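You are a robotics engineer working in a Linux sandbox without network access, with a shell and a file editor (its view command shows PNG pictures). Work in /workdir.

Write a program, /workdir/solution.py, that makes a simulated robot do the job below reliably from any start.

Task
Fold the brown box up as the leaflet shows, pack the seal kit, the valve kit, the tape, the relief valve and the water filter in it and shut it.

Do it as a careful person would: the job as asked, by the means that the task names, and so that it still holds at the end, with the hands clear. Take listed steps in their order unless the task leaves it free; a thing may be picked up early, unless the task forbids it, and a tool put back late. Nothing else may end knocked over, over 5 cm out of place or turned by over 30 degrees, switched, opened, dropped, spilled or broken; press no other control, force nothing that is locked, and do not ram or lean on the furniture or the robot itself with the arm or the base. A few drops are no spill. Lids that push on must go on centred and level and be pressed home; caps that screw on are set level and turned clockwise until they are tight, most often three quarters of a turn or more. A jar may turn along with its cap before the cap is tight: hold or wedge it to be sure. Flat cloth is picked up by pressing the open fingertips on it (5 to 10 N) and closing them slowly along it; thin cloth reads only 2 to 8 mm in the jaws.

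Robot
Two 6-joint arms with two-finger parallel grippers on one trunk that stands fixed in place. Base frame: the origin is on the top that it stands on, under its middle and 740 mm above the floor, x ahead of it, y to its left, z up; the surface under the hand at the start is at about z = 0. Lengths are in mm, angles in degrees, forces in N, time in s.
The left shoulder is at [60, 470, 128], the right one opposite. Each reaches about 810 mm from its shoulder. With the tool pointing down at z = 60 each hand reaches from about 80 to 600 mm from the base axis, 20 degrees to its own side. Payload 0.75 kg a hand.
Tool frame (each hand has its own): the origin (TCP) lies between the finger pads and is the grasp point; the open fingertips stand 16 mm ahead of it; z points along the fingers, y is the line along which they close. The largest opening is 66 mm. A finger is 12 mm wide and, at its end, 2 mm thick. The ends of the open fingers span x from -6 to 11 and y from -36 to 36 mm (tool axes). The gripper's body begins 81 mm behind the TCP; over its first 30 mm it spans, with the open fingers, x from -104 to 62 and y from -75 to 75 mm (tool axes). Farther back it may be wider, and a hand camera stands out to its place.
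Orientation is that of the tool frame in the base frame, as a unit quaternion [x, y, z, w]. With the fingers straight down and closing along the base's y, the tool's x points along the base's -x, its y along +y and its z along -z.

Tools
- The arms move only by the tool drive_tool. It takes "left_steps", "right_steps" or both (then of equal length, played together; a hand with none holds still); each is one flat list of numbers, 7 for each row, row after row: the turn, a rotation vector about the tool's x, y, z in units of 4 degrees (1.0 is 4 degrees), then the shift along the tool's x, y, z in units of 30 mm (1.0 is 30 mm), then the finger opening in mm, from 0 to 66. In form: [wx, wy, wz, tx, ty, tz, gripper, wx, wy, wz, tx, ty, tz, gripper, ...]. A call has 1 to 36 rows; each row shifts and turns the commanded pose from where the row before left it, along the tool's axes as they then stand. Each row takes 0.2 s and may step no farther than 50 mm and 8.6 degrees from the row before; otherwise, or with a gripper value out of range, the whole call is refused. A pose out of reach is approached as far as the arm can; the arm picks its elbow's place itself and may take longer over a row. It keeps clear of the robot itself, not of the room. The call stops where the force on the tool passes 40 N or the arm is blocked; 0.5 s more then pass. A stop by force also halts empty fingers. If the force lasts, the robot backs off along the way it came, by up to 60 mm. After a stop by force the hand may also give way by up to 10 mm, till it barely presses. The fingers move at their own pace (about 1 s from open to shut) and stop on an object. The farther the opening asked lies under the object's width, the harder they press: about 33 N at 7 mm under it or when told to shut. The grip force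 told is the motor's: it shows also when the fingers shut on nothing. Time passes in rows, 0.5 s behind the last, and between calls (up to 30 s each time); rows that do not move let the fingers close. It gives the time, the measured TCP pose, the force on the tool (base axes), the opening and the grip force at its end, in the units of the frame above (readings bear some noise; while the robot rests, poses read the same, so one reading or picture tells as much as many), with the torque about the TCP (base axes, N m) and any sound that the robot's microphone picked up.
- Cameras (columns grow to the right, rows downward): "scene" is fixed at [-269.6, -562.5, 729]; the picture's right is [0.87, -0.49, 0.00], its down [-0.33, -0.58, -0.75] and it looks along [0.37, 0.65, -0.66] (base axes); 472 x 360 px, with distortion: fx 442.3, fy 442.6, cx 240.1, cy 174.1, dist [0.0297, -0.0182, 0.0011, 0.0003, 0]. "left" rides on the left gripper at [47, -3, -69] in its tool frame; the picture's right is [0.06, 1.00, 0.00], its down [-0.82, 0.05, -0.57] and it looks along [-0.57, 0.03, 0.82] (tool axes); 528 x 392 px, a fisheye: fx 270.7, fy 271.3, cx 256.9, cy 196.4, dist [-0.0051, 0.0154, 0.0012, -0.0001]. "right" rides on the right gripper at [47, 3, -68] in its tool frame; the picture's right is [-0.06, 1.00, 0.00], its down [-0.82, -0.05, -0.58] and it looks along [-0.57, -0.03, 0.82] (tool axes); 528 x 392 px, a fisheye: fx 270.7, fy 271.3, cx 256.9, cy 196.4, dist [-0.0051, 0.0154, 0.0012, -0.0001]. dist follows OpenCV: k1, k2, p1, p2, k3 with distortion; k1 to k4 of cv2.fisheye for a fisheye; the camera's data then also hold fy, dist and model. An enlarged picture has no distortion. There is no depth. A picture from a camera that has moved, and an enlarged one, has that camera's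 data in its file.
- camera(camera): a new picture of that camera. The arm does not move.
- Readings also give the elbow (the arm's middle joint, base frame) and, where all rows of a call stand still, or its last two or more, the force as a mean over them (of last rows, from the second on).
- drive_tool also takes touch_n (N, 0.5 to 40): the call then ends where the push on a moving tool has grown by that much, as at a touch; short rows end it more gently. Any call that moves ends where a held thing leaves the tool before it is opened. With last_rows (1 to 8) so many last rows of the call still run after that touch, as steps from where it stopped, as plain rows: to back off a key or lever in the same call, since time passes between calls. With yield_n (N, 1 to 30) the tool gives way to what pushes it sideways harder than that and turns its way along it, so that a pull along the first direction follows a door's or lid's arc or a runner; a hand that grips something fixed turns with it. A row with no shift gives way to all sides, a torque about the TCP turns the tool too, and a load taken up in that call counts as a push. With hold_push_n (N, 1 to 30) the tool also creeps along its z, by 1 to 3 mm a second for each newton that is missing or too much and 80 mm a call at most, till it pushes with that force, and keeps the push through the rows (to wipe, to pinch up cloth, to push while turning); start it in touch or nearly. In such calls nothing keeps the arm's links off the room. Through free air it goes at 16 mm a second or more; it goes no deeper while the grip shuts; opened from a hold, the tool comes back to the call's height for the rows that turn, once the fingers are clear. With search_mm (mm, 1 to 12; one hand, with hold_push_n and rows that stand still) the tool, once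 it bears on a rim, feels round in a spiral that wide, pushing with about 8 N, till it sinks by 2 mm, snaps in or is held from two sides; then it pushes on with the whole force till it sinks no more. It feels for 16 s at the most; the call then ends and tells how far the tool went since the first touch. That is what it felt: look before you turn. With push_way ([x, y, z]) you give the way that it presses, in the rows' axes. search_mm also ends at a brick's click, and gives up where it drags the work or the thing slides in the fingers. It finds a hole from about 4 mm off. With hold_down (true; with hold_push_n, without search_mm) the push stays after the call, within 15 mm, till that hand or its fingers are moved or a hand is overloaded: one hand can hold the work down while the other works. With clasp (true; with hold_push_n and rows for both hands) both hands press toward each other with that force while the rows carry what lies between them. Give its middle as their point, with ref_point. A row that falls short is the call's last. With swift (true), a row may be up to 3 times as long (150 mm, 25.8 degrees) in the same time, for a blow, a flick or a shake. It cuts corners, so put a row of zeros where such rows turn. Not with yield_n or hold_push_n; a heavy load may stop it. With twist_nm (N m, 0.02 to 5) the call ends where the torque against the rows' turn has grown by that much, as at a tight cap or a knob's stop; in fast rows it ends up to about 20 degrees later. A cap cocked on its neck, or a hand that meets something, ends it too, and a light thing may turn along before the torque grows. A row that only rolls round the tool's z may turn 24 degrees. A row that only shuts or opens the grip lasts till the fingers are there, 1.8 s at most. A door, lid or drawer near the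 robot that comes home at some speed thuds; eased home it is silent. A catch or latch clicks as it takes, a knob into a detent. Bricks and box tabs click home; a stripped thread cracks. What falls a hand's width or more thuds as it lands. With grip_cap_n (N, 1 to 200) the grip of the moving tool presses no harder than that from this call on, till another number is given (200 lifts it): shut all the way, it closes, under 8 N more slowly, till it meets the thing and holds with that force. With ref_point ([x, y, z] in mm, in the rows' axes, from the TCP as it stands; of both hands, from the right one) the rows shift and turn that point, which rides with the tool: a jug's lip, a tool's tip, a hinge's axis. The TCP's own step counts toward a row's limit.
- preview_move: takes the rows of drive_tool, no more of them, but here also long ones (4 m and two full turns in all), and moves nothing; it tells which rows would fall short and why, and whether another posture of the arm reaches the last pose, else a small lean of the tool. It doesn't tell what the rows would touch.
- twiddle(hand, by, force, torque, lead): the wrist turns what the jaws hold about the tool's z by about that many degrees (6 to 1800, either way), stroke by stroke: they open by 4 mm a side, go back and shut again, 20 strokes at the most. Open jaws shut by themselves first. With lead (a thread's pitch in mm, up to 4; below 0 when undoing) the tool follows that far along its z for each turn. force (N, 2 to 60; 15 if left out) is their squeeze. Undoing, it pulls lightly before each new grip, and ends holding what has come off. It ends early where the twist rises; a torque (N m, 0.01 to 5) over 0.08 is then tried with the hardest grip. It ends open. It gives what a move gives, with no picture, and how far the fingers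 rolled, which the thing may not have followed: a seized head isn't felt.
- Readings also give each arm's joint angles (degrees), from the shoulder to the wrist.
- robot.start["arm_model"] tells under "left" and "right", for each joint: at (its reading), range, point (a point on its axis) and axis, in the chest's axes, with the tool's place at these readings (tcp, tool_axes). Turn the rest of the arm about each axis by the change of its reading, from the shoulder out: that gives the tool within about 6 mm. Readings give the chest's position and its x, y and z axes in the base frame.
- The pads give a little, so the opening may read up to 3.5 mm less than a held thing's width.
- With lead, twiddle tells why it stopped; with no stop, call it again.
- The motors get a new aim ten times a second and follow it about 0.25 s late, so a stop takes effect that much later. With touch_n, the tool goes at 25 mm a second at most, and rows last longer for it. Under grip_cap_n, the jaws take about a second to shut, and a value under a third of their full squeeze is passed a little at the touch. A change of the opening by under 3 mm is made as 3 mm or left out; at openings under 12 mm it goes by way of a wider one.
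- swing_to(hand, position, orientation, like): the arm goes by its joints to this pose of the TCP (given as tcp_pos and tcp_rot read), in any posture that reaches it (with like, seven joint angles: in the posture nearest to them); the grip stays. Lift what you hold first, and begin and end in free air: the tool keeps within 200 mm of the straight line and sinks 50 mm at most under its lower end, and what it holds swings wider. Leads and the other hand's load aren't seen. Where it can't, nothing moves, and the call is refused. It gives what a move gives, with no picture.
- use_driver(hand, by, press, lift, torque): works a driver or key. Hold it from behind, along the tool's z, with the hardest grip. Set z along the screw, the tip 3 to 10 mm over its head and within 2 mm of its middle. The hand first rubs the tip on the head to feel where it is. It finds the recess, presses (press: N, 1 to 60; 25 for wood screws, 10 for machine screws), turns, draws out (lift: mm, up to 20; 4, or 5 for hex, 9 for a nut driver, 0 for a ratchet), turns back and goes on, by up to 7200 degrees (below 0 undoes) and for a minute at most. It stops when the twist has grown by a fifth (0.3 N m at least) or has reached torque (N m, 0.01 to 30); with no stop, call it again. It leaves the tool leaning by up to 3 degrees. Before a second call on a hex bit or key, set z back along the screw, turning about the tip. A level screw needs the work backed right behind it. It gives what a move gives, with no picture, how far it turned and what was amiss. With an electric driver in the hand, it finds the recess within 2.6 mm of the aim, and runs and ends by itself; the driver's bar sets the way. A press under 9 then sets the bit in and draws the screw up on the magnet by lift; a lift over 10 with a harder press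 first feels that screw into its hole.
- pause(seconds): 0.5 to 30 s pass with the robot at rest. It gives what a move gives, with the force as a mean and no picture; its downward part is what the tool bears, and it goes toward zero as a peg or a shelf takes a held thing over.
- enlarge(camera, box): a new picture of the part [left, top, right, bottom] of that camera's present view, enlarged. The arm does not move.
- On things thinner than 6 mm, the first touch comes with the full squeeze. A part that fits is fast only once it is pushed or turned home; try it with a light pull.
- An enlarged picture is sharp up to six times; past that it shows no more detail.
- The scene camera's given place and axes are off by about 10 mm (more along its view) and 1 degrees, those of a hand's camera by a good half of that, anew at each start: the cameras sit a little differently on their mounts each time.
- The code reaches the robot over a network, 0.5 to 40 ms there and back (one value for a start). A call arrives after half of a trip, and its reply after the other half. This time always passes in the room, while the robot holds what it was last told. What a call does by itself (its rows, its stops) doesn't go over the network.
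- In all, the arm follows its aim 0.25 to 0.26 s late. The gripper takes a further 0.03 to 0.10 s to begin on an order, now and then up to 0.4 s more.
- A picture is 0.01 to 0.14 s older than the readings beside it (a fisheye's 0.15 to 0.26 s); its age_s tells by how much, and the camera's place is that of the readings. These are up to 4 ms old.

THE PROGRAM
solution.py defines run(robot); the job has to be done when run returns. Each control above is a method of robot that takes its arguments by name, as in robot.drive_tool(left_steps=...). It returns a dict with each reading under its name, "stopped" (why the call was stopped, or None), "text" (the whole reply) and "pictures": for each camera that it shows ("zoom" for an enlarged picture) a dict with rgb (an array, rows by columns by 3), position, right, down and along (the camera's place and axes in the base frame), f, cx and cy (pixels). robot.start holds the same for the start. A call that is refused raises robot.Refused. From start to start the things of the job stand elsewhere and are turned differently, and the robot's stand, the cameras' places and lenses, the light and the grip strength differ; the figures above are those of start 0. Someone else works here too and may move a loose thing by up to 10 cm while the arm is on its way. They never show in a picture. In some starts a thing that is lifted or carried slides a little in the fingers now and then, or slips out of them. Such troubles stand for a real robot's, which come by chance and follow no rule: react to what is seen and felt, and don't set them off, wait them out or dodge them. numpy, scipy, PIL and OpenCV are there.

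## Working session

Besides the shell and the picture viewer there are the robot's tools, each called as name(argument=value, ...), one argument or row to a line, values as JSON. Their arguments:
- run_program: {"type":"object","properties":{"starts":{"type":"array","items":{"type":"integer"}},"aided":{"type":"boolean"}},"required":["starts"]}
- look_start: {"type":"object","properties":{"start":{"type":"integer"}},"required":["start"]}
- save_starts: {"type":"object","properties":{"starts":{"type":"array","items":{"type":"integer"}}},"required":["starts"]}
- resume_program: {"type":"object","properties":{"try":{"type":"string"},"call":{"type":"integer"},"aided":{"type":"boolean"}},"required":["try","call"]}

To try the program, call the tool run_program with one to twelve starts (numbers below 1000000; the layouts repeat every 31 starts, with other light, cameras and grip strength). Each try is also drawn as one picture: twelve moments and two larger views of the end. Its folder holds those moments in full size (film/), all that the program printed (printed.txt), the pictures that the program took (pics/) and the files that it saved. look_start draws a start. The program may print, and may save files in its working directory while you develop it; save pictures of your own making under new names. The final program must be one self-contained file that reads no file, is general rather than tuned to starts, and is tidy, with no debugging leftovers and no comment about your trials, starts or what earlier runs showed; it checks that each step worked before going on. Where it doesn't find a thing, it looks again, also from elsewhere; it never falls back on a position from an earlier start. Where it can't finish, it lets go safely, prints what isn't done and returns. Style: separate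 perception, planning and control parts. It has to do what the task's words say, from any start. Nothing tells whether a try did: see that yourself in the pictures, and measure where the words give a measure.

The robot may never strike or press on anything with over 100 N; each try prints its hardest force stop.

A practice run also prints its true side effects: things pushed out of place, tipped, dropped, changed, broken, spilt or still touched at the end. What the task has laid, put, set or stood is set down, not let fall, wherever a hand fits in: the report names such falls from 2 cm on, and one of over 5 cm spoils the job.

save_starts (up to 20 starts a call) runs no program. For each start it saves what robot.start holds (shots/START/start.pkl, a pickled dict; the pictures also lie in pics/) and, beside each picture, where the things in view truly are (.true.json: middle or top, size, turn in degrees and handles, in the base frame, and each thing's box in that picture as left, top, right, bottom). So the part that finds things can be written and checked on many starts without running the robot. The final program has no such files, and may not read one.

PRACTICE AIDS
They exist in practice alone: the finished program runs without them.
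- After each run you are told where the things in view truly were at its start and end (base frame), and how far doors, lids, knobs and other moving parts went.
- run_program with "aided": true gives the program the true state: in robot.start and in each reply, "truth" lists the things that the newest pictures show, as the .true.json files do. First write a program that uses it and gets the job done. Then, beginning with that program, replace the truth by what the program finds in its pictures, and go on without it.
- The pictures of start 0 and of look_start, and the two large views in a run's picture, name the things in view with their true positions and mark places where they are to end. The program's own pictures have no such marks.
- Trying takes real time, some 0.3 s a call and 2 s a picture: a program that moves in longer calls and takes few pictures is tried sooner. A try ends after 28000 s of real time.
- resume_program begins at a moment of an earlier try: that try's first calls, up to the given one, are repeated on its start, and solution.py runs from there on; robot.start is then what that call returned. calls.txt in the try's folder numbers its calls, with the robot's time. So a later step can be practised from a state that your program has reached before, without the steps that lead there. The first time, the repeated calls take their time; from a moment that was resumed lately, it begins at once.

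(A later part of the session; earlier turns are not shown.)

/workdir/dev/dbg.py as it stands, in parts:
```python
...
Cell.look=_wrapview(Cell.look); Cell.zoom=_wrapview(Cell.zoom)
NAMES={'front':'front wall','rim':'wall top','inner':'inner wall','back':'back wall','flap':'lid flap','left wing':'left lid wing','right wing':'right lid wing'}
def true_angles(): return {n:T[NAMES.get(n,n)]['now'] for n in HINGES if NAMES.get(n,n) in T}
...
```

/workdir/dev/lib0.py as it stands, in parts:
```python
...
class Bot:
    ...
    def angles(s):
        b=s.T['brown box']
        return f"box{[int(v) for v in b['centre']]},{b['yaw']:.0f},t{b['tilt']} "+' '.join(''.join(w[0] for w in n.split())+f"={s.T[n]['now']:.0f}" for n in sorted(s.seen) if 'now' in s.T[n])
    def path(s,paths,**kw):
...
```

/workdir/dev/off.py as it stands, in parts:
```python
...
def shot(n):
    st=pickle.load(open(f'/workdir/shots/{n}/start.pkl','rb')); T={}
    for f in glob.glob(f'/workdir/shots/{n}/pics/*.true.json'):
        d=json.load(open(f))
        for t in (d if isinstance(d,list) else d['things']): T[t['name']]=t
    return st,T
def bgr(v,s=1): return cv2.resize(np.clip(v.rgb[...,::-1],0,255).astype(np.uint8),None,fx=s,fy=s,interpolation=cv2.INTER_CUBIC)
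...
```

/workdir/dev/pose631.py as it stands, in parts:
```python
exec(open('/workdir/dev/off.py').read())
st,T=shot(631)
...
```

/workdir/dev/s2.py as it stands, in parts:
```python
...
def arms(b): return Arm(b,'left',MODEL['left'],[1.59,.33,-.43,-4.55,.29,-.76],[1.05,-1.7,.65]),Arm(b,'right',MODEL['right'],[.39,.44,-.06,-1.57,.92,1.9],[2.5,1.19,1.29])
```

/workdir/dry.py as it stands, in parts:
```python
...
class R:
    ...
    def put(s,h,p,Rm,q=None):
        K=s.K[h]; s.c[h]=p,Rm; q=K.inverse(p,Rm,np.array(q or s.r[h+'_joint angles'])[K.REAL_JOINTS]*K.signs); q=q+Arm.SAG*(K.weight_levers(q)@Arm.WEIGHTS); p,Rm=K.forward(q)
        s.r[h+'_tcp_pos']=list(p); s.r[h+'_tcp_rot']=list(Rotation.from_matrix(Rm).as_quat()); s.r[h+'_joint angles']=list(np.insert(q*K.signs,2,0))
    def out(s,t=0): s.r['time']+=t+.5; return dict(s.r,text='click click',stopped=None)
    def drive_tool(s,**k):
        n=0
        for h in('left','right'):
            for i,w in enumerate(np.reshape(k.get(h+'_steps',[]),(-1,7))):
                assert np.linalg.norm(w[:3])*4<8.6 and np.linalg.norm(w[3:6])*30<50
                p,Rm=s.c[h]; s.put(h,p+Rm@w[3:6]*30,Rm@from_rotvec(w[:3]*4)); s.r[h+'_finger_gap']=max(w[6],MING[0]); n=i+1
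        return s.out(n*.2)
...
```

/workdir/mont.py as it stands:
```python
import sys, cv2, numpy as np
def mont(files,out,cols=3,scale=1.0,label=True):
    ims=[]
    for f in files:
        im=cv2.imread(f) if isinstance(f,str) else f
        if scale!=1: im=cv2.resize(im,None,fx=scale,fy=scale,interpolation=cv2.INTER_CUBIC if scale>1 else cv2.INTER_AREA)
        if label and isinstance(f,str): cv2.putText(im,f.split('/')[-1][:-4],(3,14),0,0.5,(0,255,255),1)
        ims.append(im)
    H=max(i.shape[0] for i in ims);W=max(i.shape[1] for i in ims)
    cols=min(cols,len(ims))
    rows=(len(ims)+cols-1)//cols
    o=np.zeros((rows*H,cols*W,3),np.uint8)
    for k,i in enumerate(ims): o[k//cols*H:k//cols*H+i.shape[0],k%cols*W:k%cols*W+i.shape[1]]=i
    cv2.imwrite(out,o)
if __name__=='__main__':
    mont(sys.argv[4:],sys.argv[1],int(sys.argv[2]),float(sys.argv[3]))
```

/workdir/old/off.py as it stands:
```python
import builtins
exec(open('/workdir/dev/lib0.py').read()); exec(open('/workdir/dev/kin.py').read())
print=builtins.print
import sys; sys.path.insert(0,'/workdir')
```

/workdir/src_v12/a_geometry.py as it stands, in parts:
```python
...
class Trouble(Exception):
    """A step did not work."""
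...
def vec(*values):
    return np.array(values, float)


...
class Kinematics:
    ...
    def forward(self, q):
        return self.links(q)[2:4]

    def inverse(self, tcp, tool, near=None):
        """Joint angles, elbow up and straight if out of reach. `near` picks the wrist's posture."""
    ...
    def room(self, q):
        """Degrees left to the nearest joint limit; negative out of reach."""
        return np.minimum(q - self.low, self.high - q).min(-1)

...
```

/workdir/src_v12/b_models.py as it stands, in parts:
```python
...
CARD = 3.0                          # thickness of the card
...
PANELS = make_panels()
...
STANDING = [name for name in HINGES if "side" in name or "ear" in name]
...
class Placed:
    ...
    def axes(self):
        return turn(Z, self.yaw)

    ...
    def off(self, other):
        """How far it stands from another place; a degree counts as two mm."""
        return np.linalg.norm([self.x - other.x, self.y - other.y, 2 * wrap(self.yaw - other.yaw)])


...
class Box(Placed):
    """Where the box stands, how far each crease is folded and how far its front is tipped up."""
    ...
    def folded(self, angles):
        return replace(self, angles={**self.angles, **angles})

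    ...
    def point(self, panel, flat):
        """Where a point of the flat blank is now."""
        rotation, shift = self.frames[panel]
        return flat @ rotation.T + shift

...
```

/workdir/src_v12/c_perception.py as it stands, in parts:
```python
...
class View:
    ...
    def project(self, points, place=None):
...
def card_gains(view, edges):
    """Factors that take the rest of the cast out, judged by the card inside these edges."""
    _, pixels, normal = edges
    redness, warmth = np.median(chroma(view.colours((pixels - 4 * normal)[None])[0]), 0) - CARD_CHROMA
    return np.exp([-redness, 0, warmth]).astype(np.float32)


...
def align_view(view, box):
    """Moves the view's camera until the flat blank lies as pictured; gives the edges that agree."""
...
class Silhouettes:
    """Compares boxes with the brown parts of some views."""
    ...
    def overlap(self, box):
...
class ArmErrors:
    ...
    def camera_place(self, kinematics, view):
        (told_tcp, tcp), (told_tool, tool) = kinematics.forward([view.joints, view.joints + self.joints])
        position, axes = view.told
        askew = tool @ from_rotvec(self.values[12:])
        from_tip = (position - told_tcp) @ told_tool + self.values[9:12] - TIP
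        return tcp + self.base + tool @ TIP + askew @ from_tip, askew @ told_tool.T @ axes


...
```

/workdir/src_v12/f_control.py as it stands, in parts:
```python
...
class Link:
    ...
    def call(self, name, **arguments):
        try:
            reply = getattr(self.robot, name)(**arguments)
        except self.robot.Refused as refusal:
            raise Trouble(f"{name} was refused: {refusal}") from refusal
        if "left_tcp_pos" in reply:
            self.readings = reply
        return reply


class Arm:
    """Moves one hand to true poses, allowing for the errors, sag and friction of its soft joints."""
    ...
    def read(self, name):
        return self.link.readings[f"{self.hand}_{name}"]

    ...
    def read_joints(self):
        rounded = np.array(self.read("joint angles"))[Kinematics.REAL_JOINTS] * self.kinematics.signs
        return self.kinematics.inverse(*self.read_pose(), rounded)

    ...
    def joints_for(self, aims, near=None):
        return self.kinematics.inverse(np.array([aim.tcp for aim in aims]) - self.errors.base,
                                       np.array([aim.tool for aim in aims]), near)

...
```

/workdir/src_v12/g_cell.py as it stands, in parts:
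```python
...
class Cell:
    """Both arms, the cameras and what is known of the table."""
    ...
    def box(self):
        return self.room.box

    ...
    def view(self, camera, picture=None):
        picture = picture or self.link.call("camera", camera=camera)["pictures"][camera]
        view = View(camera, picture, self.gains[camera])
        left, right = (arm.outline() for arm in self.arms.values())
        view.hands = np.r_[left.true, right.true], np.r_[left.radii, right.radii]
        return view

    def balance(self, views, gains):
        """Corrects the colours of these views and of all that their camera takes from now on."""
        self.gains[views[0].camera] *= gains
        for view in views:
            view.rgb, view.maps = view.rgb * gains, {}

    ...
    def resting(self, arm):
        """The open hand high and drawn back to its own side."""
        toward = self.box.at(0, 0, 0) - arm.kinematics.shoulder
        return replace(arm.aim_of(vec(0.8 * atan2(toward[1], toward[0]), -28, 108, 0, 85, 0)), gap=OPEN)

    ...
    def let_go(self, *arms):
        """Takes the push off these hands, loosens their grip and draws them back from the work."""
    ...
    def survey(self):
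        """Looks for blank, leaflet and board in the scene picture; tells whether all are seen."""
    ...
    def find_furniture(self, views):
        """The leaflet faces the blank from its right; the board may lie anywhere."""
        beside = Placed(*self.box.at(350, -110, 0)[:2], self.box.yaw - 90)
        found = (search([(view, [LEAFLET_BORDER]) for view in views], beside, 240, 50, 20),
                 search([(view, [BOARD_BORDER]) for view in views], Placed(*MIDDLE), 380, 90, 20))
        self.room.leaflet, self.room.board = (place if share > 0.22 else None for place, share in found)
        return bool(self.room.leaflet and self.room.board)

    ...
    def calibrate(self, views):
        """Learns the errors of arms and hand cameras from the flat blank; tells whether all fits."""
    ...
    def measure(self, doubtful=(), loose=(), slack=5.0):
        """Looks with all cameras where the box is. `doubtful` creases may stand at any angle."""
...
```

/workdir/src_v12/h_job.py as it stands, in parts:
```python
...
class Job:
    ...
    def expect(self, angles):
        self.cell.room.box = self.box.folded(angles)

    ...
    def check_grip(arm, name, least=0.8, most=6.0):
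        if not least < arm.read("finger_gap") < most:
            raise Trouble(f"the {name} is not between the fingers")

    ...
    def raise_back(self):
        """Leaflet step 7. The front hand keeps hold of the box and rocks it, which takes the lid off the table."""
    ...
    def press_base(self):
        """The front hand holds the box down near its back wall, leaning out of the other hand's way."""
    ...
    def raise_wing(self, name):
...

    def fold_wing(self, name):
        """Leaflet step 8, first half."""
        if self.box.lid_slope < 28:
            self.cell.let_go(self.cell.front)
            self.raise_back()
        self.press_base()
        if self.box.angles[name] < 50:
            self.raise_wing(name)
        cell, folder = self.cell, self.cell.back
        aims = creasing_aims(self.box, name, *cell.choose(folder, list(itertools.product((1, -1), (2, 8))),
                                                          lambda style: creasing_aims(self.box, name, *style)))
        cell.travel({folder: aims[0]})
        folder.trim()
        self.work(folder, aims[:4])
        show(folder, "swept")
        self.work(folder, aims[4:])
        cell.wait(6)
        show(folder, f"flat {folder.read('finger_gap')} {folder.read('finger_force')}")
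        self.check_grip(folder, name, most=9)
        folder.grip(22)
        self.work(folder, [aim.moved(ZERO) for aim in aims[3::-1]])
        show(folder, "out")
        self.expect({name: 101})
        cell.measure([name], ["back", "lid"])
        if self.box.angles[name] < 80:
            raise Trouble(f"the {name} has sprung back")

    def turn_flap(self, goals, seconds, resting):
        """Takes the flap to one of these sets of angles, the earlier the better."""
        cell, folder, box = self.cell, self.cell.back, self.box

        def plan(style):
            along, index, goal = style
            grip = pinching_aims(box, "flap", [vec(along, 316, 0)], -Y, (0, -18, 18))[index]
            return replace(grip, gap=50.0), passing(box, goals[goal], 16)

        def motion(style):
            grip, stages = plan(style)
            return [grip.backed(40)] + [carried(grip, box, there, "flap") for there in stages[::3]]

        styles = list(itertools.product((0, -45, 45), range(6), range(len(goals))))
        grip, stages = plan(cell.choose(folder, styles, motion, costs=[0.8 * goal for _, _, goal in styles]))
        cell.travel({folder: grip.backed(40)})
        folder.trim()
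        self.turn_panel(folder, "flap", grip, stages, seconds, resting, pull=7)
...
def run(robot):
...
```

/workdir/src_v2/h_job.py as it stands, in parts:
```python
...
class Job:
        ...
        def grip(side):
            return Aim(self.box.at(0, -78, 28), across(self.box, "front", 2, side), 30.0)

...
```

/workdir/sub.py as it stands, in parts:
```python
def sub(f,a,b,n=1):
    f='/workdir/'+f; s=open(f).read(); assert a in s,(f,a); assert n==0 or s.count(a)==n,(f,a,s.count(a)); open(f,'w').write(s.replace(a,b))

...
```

```bash
cd /workdir && grep -h "^flat" runs/07[134]_*/out.txt | awk '{w=""; for(i=1;i<=NF;i++) if($i ~ /^[lr]w[=~]/) w=w" "$i; print $2,$3,w}' | sort | awk '{printf "%s | ", $0}' | cut -c1-1800; echo; sed -n '/def evidence/,/^class \|^def /p' src/c_perception.py | head -60; grep -n "^LEAFLET\|^BROWN" -A3 src/*.py | cut -c1-170; sed -n '/^def creasing_aims/,/^def [a-z_]*(/p' src/e_planning.py
```

```text
3.4 33.0  rw=172 lw~102 | 3.5 32.8  rw=172 lw~102 | 3.5 33.4  rw~102 lw=172 | 3.6 33.1  rw=172 lw~102 | 3.6 33.3  rw=172 lw~102 | 3.7 31.2  rw=172 lw~102 | 3.7 33.5  rw=172 lw~88 | 3.8 26.9  rw=172 lw~102 | 3.8 32.7  rw=172 lw~102 | 3.8 32.9  lw=172 | 3.8 33.3  rw=172 lw~102 | 3.9 33.3  rw~102 lw=172 | 4.0 20.3  rw=172 lw~102 | 4.0 24.4  rw=172 lw~102 | 4.0 26.0  lw=172 | 4.0 26.1  rw=172 lw~102 | 4.0 32.6  rw=172 lw~102 | 4.0 32.9  lw=172 | 4.0 32.9  rw=172 lw~102 | 4.1 32.9  lw=172 | 4.1 33.0  rw=172 lw~102 | 4.1 33.0  rw=172 lw~102 | 4.1 33.6  rw=172 lw~102 | 4.2 21.4  rw~102 lw=172 | 4.2 24.2  rw~1 lw=172 | 4.2 28.5  lw=172 | 4.2 29.3  rw=172 lw~102 | 4.2 32.1  lw=172 | 4.2 32.5  rw~-1 lw=172 | 4.2 32.7  lw=172 | 4.2 32.8  lw=172 | 4.2 32.8  rw=172 lw~102 | 4.2 32.9  lw=172 | 4.2 33.4  rw=172 lw~102 | 4.3 27.1  lw=172 | 4.3 27.6  rw=172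 lw~102 | 4.3 28.3  lw=172 | 4.3 30.9  lw=172 | 4.3 31.9  rw=172 lw~102 | 4.3 32.3  lw=172 | 4.3 33.4  rw=172 lw~102 | 4.3 33.5  rw=172 | 4.4 33.0  lw=172 | 4.4 33.5  lw=172 | 4.5 21.2  rw=172 | 4.5 32.5  lw=172 | 4.5 33.0  lw=172 | 4.6 19.7  lw=172 | 4.6 20.2  rw~-1 lw=172 | 4.6 20.9  rw=172 lw~100 | 4.6 24.0  lw=172 | 4.6 32.2  rw=172 lw~102 | 4.6 33.1  lw=172 | 4.6 33.3  lw=172 | 4.6 33.6  rw=172 | 4.7 24.0  rw=172 lw~102 | 4.9 20.5  rw=172 lw~87 | 4.9 32.9  lw=172 | 5.0 20.9  lw=172 | 5.0 33.3  lw=172 | 

    def evidence(self, colour):
        """A picture of how strongly the colour shows; not a number where an arm is in the way."""
        if colour not in self.maps:
            strength = 0.7 * np.abs(np.log((self.rgb.max(-1) + 6) / (100 if colour == BLACK else 25)))
            shown = (colour.matches(self.rgb) * np.minimum(strength, colour.full)).astype(np.float32)
            for centre, radius in zip(*self.hands):
                depth = (centre - self.position) @ self.axes[:, 2]
                if depth > radius + 12:
                    cv2.circle(shown, np.round(self.project(centre)).astype(int).tolist(),
                               int(self.focal[0] * (radius + 3) / depth), np.nan, -1)
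            self.maps[colour] = shown
        return self.maps[colour]

    def behind_hands(self, points, margin=2.0):
        centres, radii = self.hands
        centres = centres - self.position
        apart = np.linalg.norm(centres, axis=1) > radii + 12
        centres, radii = centres[apart], radii[apart]
        rays = points - self.position
        along = unit(rays) @ centres.T
        aside = (centres ** 2).sum(1) - along ** 2
        nearer = (along > 0) & (along < np.linalg.norm(rays, axis=-1, keepdims=True) + radii)
        return (nearer & (aside < (radii + margin) ** 2)).any(-1)


def chroma(rgb):
src/b_models.py:223:LEAFLET = vec(210, 96, 262)     # half width, half depth and height of the leaflet on its stand
src/b_models.py:224:LEAFLET_TOP = 52.0              # how far behind the stand's middle its top edge leans
src/b_models.py-225-BOARD = vec(110, 150, 12)       # half width, half depth and height of the board
src/b_models.py-226-LOAD = vec(88, 128, 36)         # and of the spares on it
--
src/c_perception.py:92:BROWN = Colour((0.04, 0.26), (0.06, 0.54), full=0.45)
src/c_perception.py-93-PALE = Colour((-0.1, 0.08), (-0.1, 0.17), (70, np.inf))
src/c_perception.py-94-PAPER = Colour((-0.1, 0.5), (-0.1, 0.8))
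src/c_perception.py-95-BLUE = Colour((-2.0, -0.13), (-2.0, -0.1), (30, np.inf))
--
src/c_perception.py:161:LEAFLET_BORDER = Border(PAPER, [[(x, min(y, LEAFLET_TOP), LEAFLET[2] if y > 0 else 2)
src/c_perception.py-162-                                 for x, y, _ in rectangle(*2 * LEAFLET)]], 20)
src/c_perception.py-163-BOARD_BORDER = Border(PALE, [rectangle(2 * BOARD[0] - 5, 2 * BOARD[1] - 5, BOARD[2])], 20)
src/c_perception.py-164-KIT = rectangle(70, 45, 0) + rectangle(70, 45, 20)
def creasing_aims(box, wing, side, lean):
    """The fingers come down beside a raised wing, sweep it inward astride the lid and squeeze it flat."""
    out = PANELS[wing].outward[0]
    tool = box.frames["lid"][0] @ facing(turn(Z, -lean * out) @ -Y, side * Z)
    aims = [Aim(box.point("lid", vec(out * x, 255, z)), tool, gap, -push * out * box.axes @ X, speed=20 if push else 60)
            for x, z, gap, push in ((143, 7, 44, 0), (125, 7, 44, 0), (92, 8, 44, 4), (90, 7, 22, 3), (89, 3, 0, 2))]
    return [aims[0].backed(32)] + aims


def drawing_aims(box, along, index, bend):
```

```bash
cd /workdir && cat > dev/replay.py <<'E'
exec(open('/workdir/dev/off.py').read())
note=lambda *a,**k:None
class Replay:
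    def __init__(s,run):
        s.d=f'/workdir/runs/{run}/pics'; n=int(run.split('start')[1]); s.start,s.T=shot(n)
        s.names={int(os.path.basename(p).split('_')[0]):os.path.basename(p)[:-4] for p in sorted(glob.glob(s.d+'/*.png'))}
        c=s.c=Cell(s); c.link.readings=dict(s.start); c.room.doubt=25; c.survey(); before=c.scene
        sc=min(k for k in s.names if k>0 and 'scene' in s.names[k])
        views=[s.look(k) for k in sorted(s.names) if 0<k<sc]
        for a in c.arms.values(): s.put(a,a.joints_for([c.resting(a)])[0])
        c.scene=c.view('scene',s.pic(sc)); assert c.calibrate(views) if not s._noswing() else 0
        c.balance([before,c.scene],card_gains(c.scene,align_view(c.scene,c.box)))
        before.position,before.axes=c.scene.position,c.scene.axes; c.room.doubt=0; c.find_furniture([before,c.scene])
        s.zooms=[k for k in sorted(s.names) if 'zoom' in s.names[k] and k-2 in s.names]
    def _noswing(s): Arm.swing=lambda *a:None
    def pic(s,k):
        j=json.load(open(f'{s.d}/{s.names[k]}.json')); j['rgb']=cv2.imread(f'{s.d}/{s.names[k]}.png')[...,::-1]; return j
    def put(s,a,q,gap=66):
        p,R=a.kinematics.forward(q); r=s.c.link.readings; h=a.hand
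        r[h+'_tcp_pos']=list(p); r[h+'_tcp_rot']=list(Rotation.from_matrix(R).as_quat()); r[h+'_joint angles']=list(np.insert(q*a.kinematics.signs,2,0)); r[h+'_finger_gap']=gap
    def pose(s,k,gap=66):
        h=s.names[k].split('_')[1]; a=s.c.arms[h]; j=s.pic(k)
        ax=np.column_stack([j['right'],j['down'],j['along']]); u,_,v=np.linalg.svd(ax@a.mount[1].T); tool=u@v
        s.put(a,a.kinematics.inverse(np.array(j['position'])-tool@a.mount[0],tool),gap); return a,j
    def look(s,k,gap=66):
        a,j=s.pose(k,gap); v=s.c.view(a.hand,j); v.joints=a.read_joints(); v.position,v.axes=a.errors.camera_place(a.kinematics,v); return v
    def views(s,z,gaps=(66,66)):
        s.pose(z-2,gaps[0]); s.pose(z-1,gaps[1]); sc=s.c.scene
        v=s.c.view('scene',s.pic(z)); v.position,v.axes=sc.position,sc.axes@sc.told[1].T@v.axes
        return [s.look(z-2,gaps[0]),s.look(z-1,gaps[1]),v]
TRAY={**dict.fromkeys(STANDING,90),'front':90,'rim':80,'inner':100}
def draw(v,box,w=None):
    im=bgr(v)
    if w is not None:
        W=cv2.resize(np.sign(w),im.shape[1::-1],interpolation=cv2.INTER_NEAREST); im=(im*.6).astype(np.uint8); im[W>0,1]+=70; im[W==0,0]+=90
    for name,p in PANELS.items():
        if name in('lid','flap','back','left wing','right wing'): cv2.polylines(im,[np.clip(v.project(box.point(name,p.ring)),-3000,3000).astype(np.int32)],True,(0,0,255),1)
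    return cv2.resize(im,(440,330))
E
cat > /tmp/t716.py <<'E'
exec(open('/workdir/dev/replay.py').read())
r=Replay('077_start716'); c=r.c; print(c.box.x,c.box.y,c.box.yaw,c.room.leaflet)
rows=[]
for z in(445,484,522,560,599):
    c.room.box=Box(165,43,6).folded({**TRAY,'back':30,'lid':9,'left wing':101,'right wing':101})
    V=r.views(z,(44,66)); c.view_box=lambda:V
    c.measure(['right wing'],['back','lid']); b=c.box
    print(z,vec(b.x,b.y,b.yaw,b.angles['back'],b.angles['lid'],b.angles['right wing']))
    for v in V:
        S=Silhouettes([v]); o=vec(*[S.overlap(b.folded({'right wing':a})) for a in range(0,121,10)]); print('  ',v.camera,np.round(1000*(o-o.max())))
    if z in(445,484,599): rows.append(np.hstack([draw(v,b,w) for v,w in zip(V,Silhouettes(V).weights)]))
cv2.imwrite('/workdir/view/w716.png',np.vstack(rows))
E
time python3 /tmp/t716.py; grep -h "^grip" runs/074_*/out.txt | grep -o " g[0-9]* " | sort | uniq -c
```

```text
82.58448346066525 166.86613767761492 15.259957911372679 Placed(x=np.float64(384.1959194461777), y=np.float64(81.61417336397199), yaw=np.float64(-92.19945515761248))
445 [157.5  35.8   4.5  33.9   5.2  56.7]
   left [-29.  -1.  -0.   0.   0.   0.   0.   0.   0.   0.   0.  -0.   0.]
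   right [0. 0. 0. 0. 0. 0. 0. 0. 0. 0. 0. 0. 0.]
   scene [-13.  -8.  -3.  -1.   0.  -2.  -1.  -3.  -4.  -8. -13. -21. -26.]
484 [156.3  35.7   4.6  34.5   2.   12. ]
   left [-39.  -2.  -0.   0.   0.   0.   0.   0.   0.   0.   0.   0.  -0.]
   right [0. 0. 0. 0. 0. 0. 0. 0. 0. 0. 0. 0. 0.]
   scene [ -2.   0.  -1.  -2.  -3.  -6.  -9. -12. -13. -14. -13. -15. -14.]
522 [156.4  35.5   5.   33.2   1.9  12. ]
   left [-40.   0.  -8.  -8.  -8.  -8.  -8.  -8.  -8.  -8.  -8.  -9. -11.]
   right [0. 0. 0. 0. 0. 0. 0. 0. 0. 0. 0. 0. 0.]
   scene [ -2.  -1.   0.  -2.  -4.  -7.  -9. -12. -14. -14. -12. -13. -13.]
560 [155.5  37.8   5.2  34.6   0.7  12. ]
   left [-31.   0.  -7.  -7.  -7.  -7.  -7.  -7.  -7.  -7.  -7.  -8.  -9.]
   right [0. 0. 0. 0. 0. 0. 0. 0. 0. 0. 0. 0. 0.]
   scene [ -1.  -0.   0.  -0.  -3.  -6.  -7. -10. -12. -14. -11. -13. -13.]
599 [155.4  39.    5.6  34.4  -0.1  12. ]
   left [-30.   0.  -7.  -7.  -7.  -7.  -7.  -7.  -7.  -7.  -7.  -8.  -9.]
   right [0. 0. 0. 0. 0. 0. 0. 0. 0. 0. 0. 0. 0.]
   scene [ -0.  -1.   0.  -2.  -3.  -7.  -9. -11. -12. -13. -10. -10.  -9.]
     94  g2 
      4  g3 
real	0m11.694s
user	0m11.449s
sys	0m0.842s
```

View /workdir/view/w716.png

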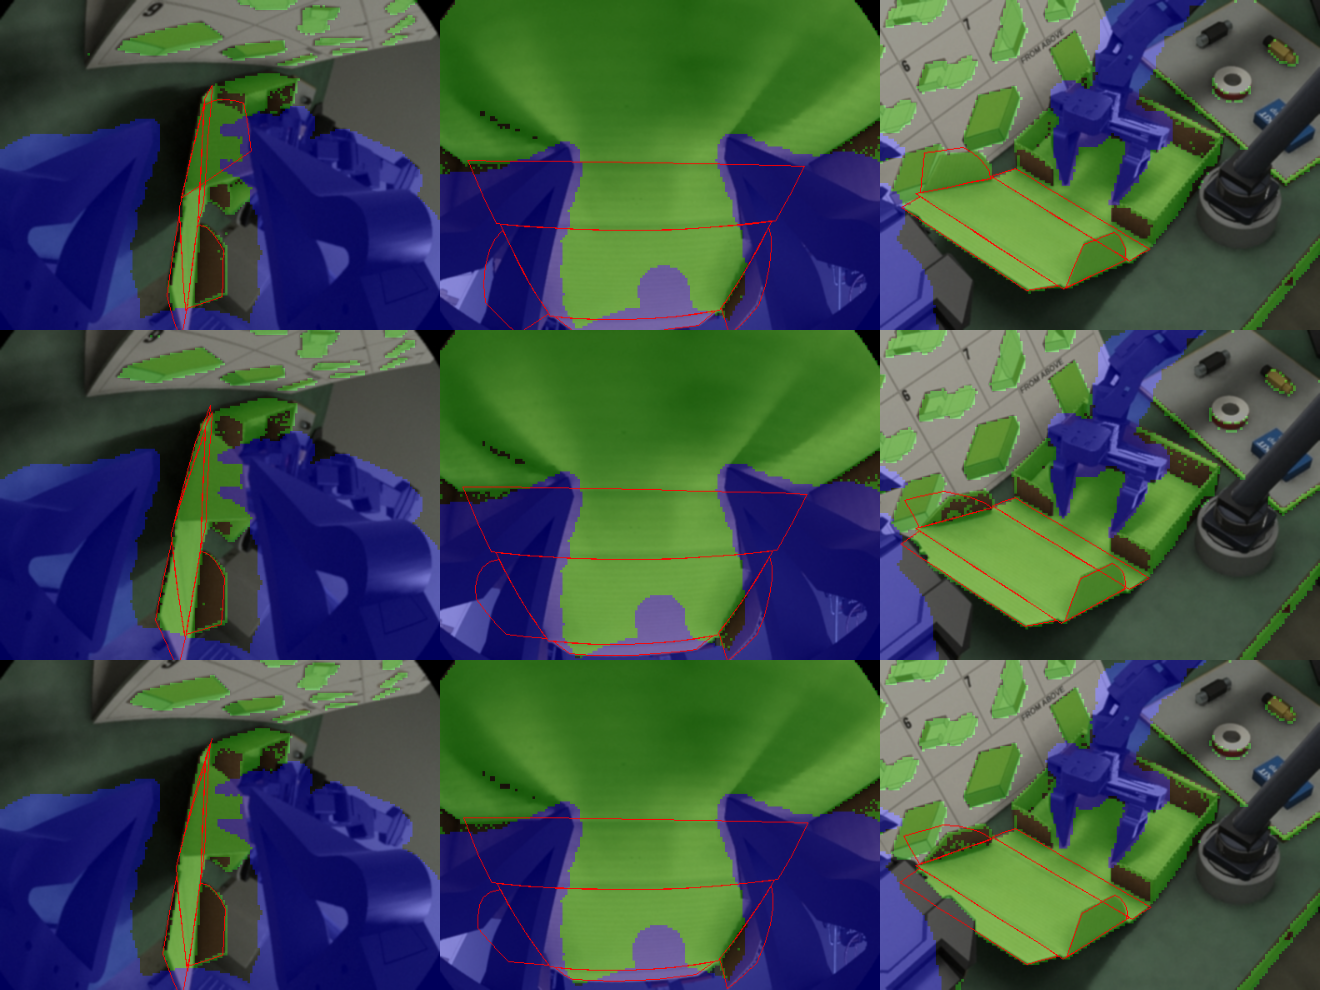

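```bash
cd /workdir && grep -h "^flat" runs/0[56]*_*/out.txt | grep -v "w=1[5-7][0-9]" | cut -c1-130 | head -8; python3 - <<'E'
import glob,cv2,numpy as np,os,json
def strip(run,sel,w=236,h=180):
    d=f'runs/{run}/pics'; names={int(os.path.basename(p).split('_')[0]):p for p in glob.glob(d+'/*.png')}
    ims=[]
    for k in sel(names):
        im=cv2.resize(cv2.imread(names[k]),(w,h)); cv2.putText(im,f'{run[-3:]} {k}',(5,16),0,.5,(0,255,255),2); ims.append(im)
    while len(ims)%8: ims.append(np.zeros_like(ims[0]))
    return np.vstack([np.hstack(ims[i:i+8]) for i in range(0,len(ims),8)])
Z=lambda n:[k for k in sorted(n) if 'zoom' in n[k]]
a=strip('077_start724',lambda n:[k for k in Z(n) if 340<k][:24])
P=lambda n:[k for k in sorted(n) if 'zoom' in n[k] or k-1 not in n and k+1 not in n]
def packing(n,skip,count):
    first=min(k for k in Z(n) if k-2 not in n); return [k for k in P(n) if k>=first][skip:skip+count]
b=strip('077_start713',lambda n:packing(n,4,8))
c=strip('077_start727',lambda n:[k for k in packing(n,0,40) if 'zoom' in n[k]][:16])
cv2.imwrite('view/inc.png',np.vstack([a,b,c]))
E
sed -n '/def take_front/,/def press_base/p' src/h_job.py
```

```text
flat 8.1 0.1 #538 l (-89.9 215.4 112.6) e(0.1 -0.2 1.6) F(-4 1 2) g8 [164 34 -1] rim~80 inner=100 back=32 lid=5 flap=-1 lw=97
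flat 0.0 24.8 #392 l (91.7 219.6 109.8) e(2.7 3.2 0.3) F(3 2 4) g0 [177 30 8] rim~79 inner=100 back=32 lid=13 flap=-2 rw=71 lw~102
flat 0.0 17.1 #416 l (91.9 205.3 123.4) e(2.9 0.5 0.8) F(7 -1 -0) g0 [174 33 11] rim~79 inner=100 back=40 lid=10 flap=-2 rw=66 lw~
flat 0.0 16.7 #440 l (92.3 197.6 132.1) e(3.3 1.4 1.0) F(8 -0 2) g0 [171 36 13] rim~79 inner=100 back=43 lid=11 flap=-2 rw=66 lw~1
flat 0.0 25.6 #464 l (93.1 194.8 133.0) e(4.1 1.0 0.2) F(6 -2 1) g0 [167 38 16] rim~79 inner=100 back=44 lid=11 flap=-2 rw=66 lw~1
flat 0.0 24.2 #488 l (92.1 195.0 133.2) e(3.1 1.0 0.2) F(7 0 2) g0 [164 41 19] rim~79 inner=100 back=44 lid=11 flap=-2 rw=66 lw~10
flat 0.0 15.7 #355 l (-91.1 206.5 118.9) e(-2.1 -1.4 0.1) F(-6 0 3) g0 [164 33 -4] rim~81 inner=98 back=40 lid=10 flap=-4 lw=65
flat 0.0 17.9 #379 l (-94.8 191.1 134.2) e(-5.8 -2.4 1.1) F(-8 2 6) g0 [166 34 -6] rim~81 inner=98 back=38 lid=22 flap=-4 lw=77
    def take_front(self):
        """The front hand pinches the double wall."""
        cell, arm = self.cell, self.cell.front

        def motion(side):
            grip = Aim(self.box.at(0, -78, 28), across(self.box, "front", 2, side), 30.0)
            return [grip.backed(40), grip]

        side = cell.choose(arm, (1, -1), motion)
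        cell.approach({arm: motion(side)[0]})
        arm.follow(motion(side))
        arm.grip(0)
        self.check_grip(arm, "front wall", 5, 13)
        return motion(side)[1]

    def leave_front(self):
        self.cell.front.grip(30)
        self.withdraw({self.cell.front: 70})

    def draw_lid_up(self):
        """The back hand takes the lid of the rocked box by its flap and swings it up."""
        cell, holder, folder = self.cell, self.cell.front, self.cell.back

        def motion(style):
            aims = drawing_aims(self.box, *style)
            return [aims[0].backed(40)] + aims

        style = cell.choose(folder, list(itertools.product((0, -60, 60), range(10), (18, 28))), motion)
        cell.approach({folder: motion(style)[0]}, ["back"])
        grip, *aims = drawing_aims(self.box, *style)
        folder.follow([grip])
        folder.grip(0)
        show(folder, "grip")
        self.check_grip(folder, "flap")
        against = [replace(carried(holder.aim, self.box, aim.box), force=aim.force * vec(-1, -1, 0)) for aim in aims]
        together({folder: aims, holder: against}, 70)
        cell.wait(5)
        show(folder, "up")
        self.check_grip(folder, "flap")
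        self.release_panel(folder, "flap", {"back": 42, "lid": self.box.angles["lid"], "flap": 0})

    def raise_back(self):
        """Leaflet step 7. The front hand keeps hold of the box and rocks it, which takes the lid off the table."""
        cell, holder = self.cell, self.cell.front
        cell.travel({cell.back: cell.resting(cell.back)})
        hold, level = replace(self.take_front(), gap=None), self.box
        cell.room.box = level.tipped(-20, "front")
        try:
            holder.follow([carried(hold, level, self.box)], 15)
            show(holder, "rocked")
            self.draw_lid_up()
        except Trouble:
            cell.let_go(cell.back)
            cell.room.box = level
            raise
        finally:
            holder.follow([hold], 30)
        self.leave_front()
        cell.measure(["lid"], slack=8)
        if self.box.angles["back"] < 15 or self.box.lid_slope < 32:
            raise Trouble("the back wall does not stand")

    def press_base(self):
```

View /workdir/view/inc.png

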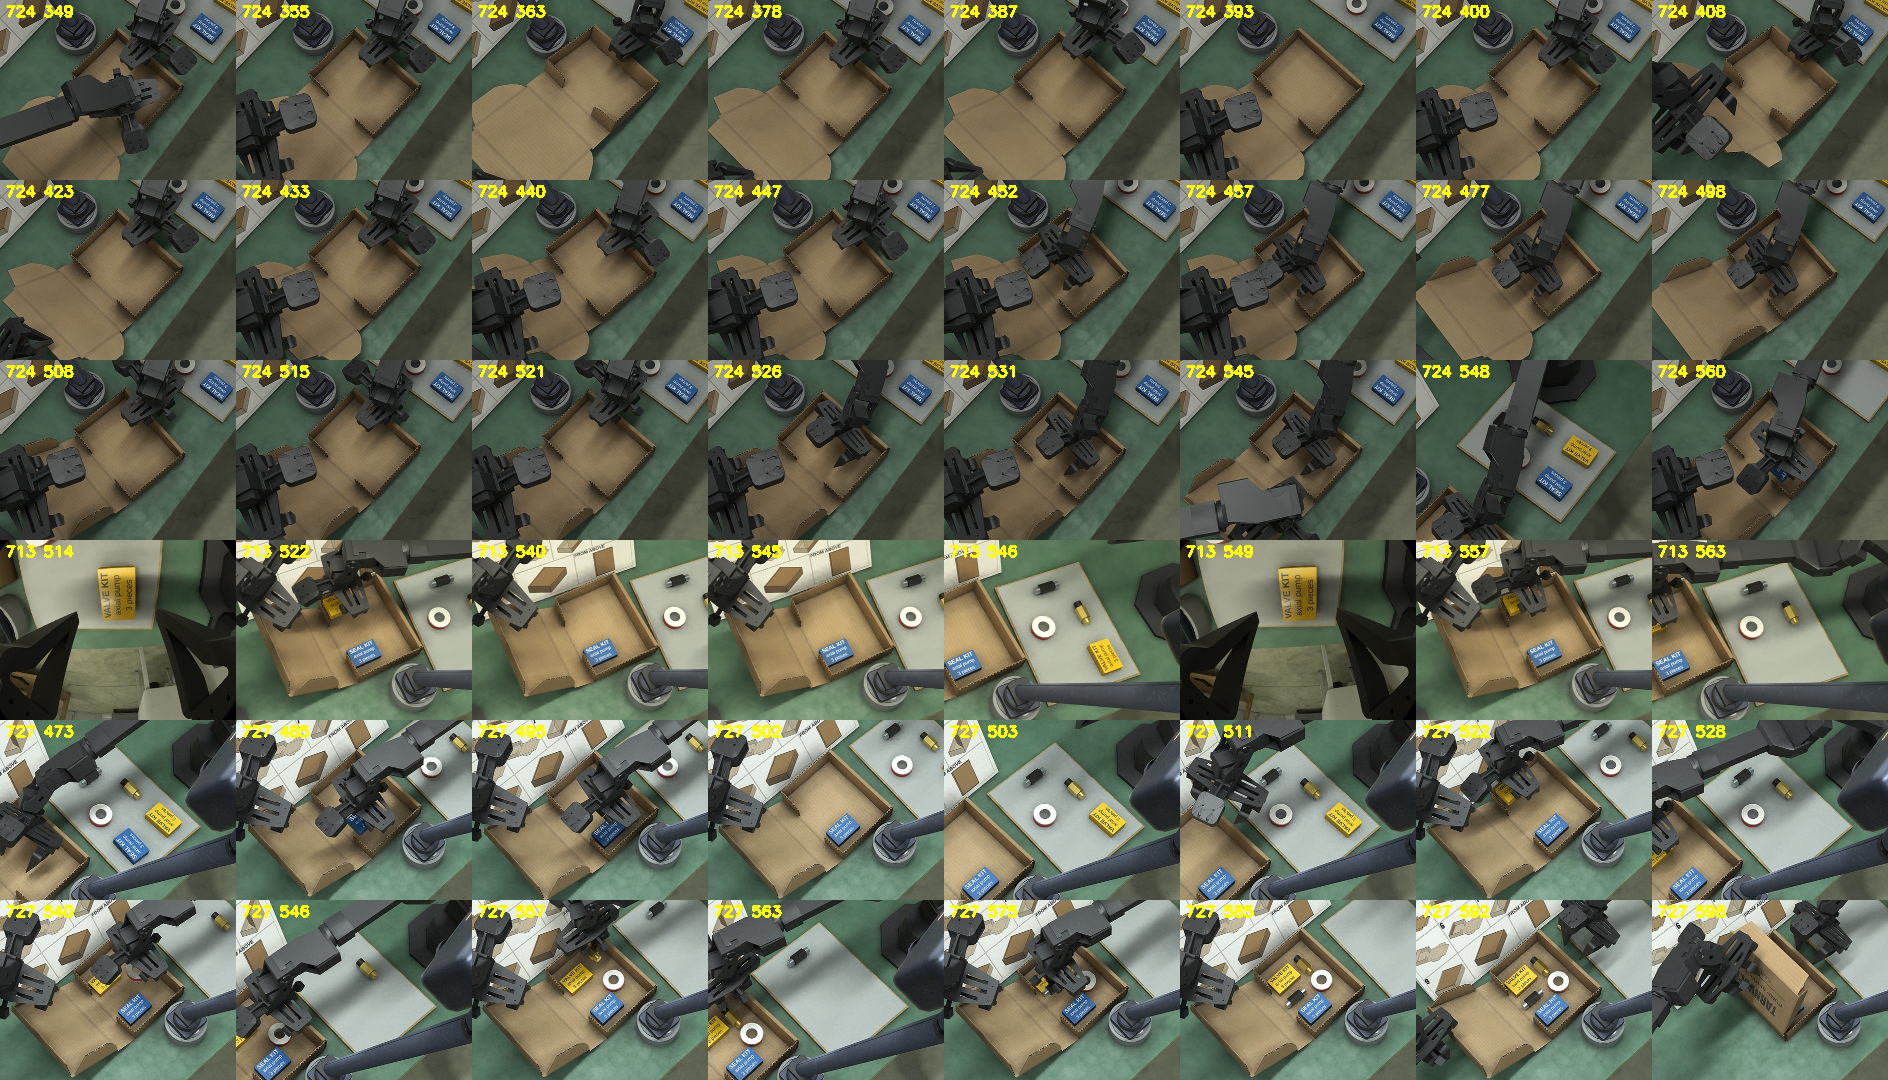

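```bash
cd /workdir && python3 - <<'E'
import glob,cv2,numpy as np,os,json
run='077_start724'
d=f'runs/{run}/pics'; n={int(os.path.basename(p).split('_')[0]):p for p in glob.glob(d+'/*.png')}
Z=[k for k in sorted(n) if 'zoom' in n[k]][-10:]
ims=[]
for k in Z:
    im=cv2.resize(cv2.imread(n[k]),(370,282)); cv2.putText(im,f'{k}',(5,16),0,.5,(0,255,255),2); ims.append(im)
cv2.imwrite('view/inc2.png',np.vstack([np.hstack(ims[i:i+5]) for i in (0,5)]))
E
tail -62 runs/077_start724/calls.txt | awk '{printf "%s:%s:%s ", $1,$2,substr($4,1,2)}'; grep -n "^import\|^from" src/a_geometry.py
python3 - <<'E'
import sys; sys.path.insert(0,'/workdir')
from sub import sub
h='/workdir/src/h_job.py'
sub(h,'''    def fold_wing(self, name):
        """Leaflet step 8, first half."""
        if self.box.lid_slope < 28:
            self.cell.let_go(self.cell.front)
            self.raise_back()
        self.press_base()
        if self.box.angles[name] < 50:
            self.raise_wing(name)
        cell, folder = self.cell, self.cell.back
''','''    def crease_wing(self, name):
        """Squeezes a raised wing flat on the lid; tells whether the fingers have felt two layers of card."""
        cell, folder = self.cell, self.cell.back
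''')
sub(h,'''        self.check_grip(folder, name, most=9)
        folder.grip(22)
''','''        self.check_grip(folder, name, most=9)
        thickness = folder.read("finger_gap")
        folder.grip(22)
''')
sub(h,'''        self.expect({name: 101})
        cell.measure([name], ["back", "lid"])
        if self.box.angles[name] < 80:
            raise Trouble(f"the {name} has sprung back")
''','''        self.expect({name: 101})
        return thickness > CARD

    def fold_wing(self, name):
        """Leaflet step 8, first half.

        The leaflet's brown drawings may pass for a wing in the pictures, so a fold that is felt twice counts too.
        """
        cell, felt = self.cell, 0
        if self.box.lid_slope < 28:
            cell.let_go(cell.front)
            self.raise_back()
        self.press_base()
        if self.box.angles[name] < 50:
            self.raise_wing(name)
        for _ in range(3):
            felt += self.crease_wing(name)
            cell.measure([name] if felt < 2 else [], ["back", "lid"])
            if self.box.angles[name] > 80:
                return
        raise Trouble(f"the {name} has sprung back")
''')
E
```

```text
596:932.0:dr 597:939.7:dr 598:940.8:dr 599:941.9:pa 600:941.9:ca 601:941.9:ca 602:942.0:en 603:944.0:dr 604:944.9:dr 605:945.8:dr 606:946.8:dr 607:948.5:dr 608:949.2:dr 609:951.2:dr 610:952.2:pa 611:952.2:ca 612:952.2:ca 613:952.3:en 614:956.7:dr 615:957.5:sw 616:958.4:sw 617:959.4:pa 618:959.4:ca 619:959.5:ca 620:959.5:en 621:962.2:dr 622:963.2:pa 623:963.2:ca 624:963.3:ca 625:963.3:en 626:965.8:dr 627:966.9:dr 628:970.4:dr 629:971.5:pa 630:971.5:ca 631:971.5:ca 632:971.5:en 633:973.0:dr 634:979.0:dr 635:980.0:pa 636:980.0:ca 637:980.1:ca 638:980.1:en 639:982.1:dr 640:983.3:dr 641:984.0:dr 642:986.5:dr 643:987.5:pa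 644:987.6:ca 645:987.6:ca 646:987.6:en 647:991.4:dr 648:994.1:dr 649:995.2:dr 650:996.8:dr 651:999.9:dr 652:1003.2:dr 653:1008.7:pa 654:1009.8:pa 655:1009.8:ca 656:1009.8:ca 657:1009.8:en 6:import itertools
7:import re
8:from contextlib import suppress
9:from dataclasses import dataclass, field, replace
10:from functools import cached_property, partial
11:from typing import Callable
13:import cv2
14:import numpy as np
15:from scipy.spatial.distance import cdist
16:from scipy.spatial.transform import RotationTraceback (most recent call last):
  File "<stdin>", line 4, in <module>
  File "/workdir/sub.py", line 2, in sub
    f='/workdir/'+f; s=open(f).read(); assert a in s,(f,a); assert n==0 or s.count(a)==n,(f,a,s.count(a)); open(f,'w').write(s.replace(a,b))
                       ~~~~^^^
FileNotFoundError: [Errno 2] No such file or directory: '/workdir//workdir/src/h_job.py'
```

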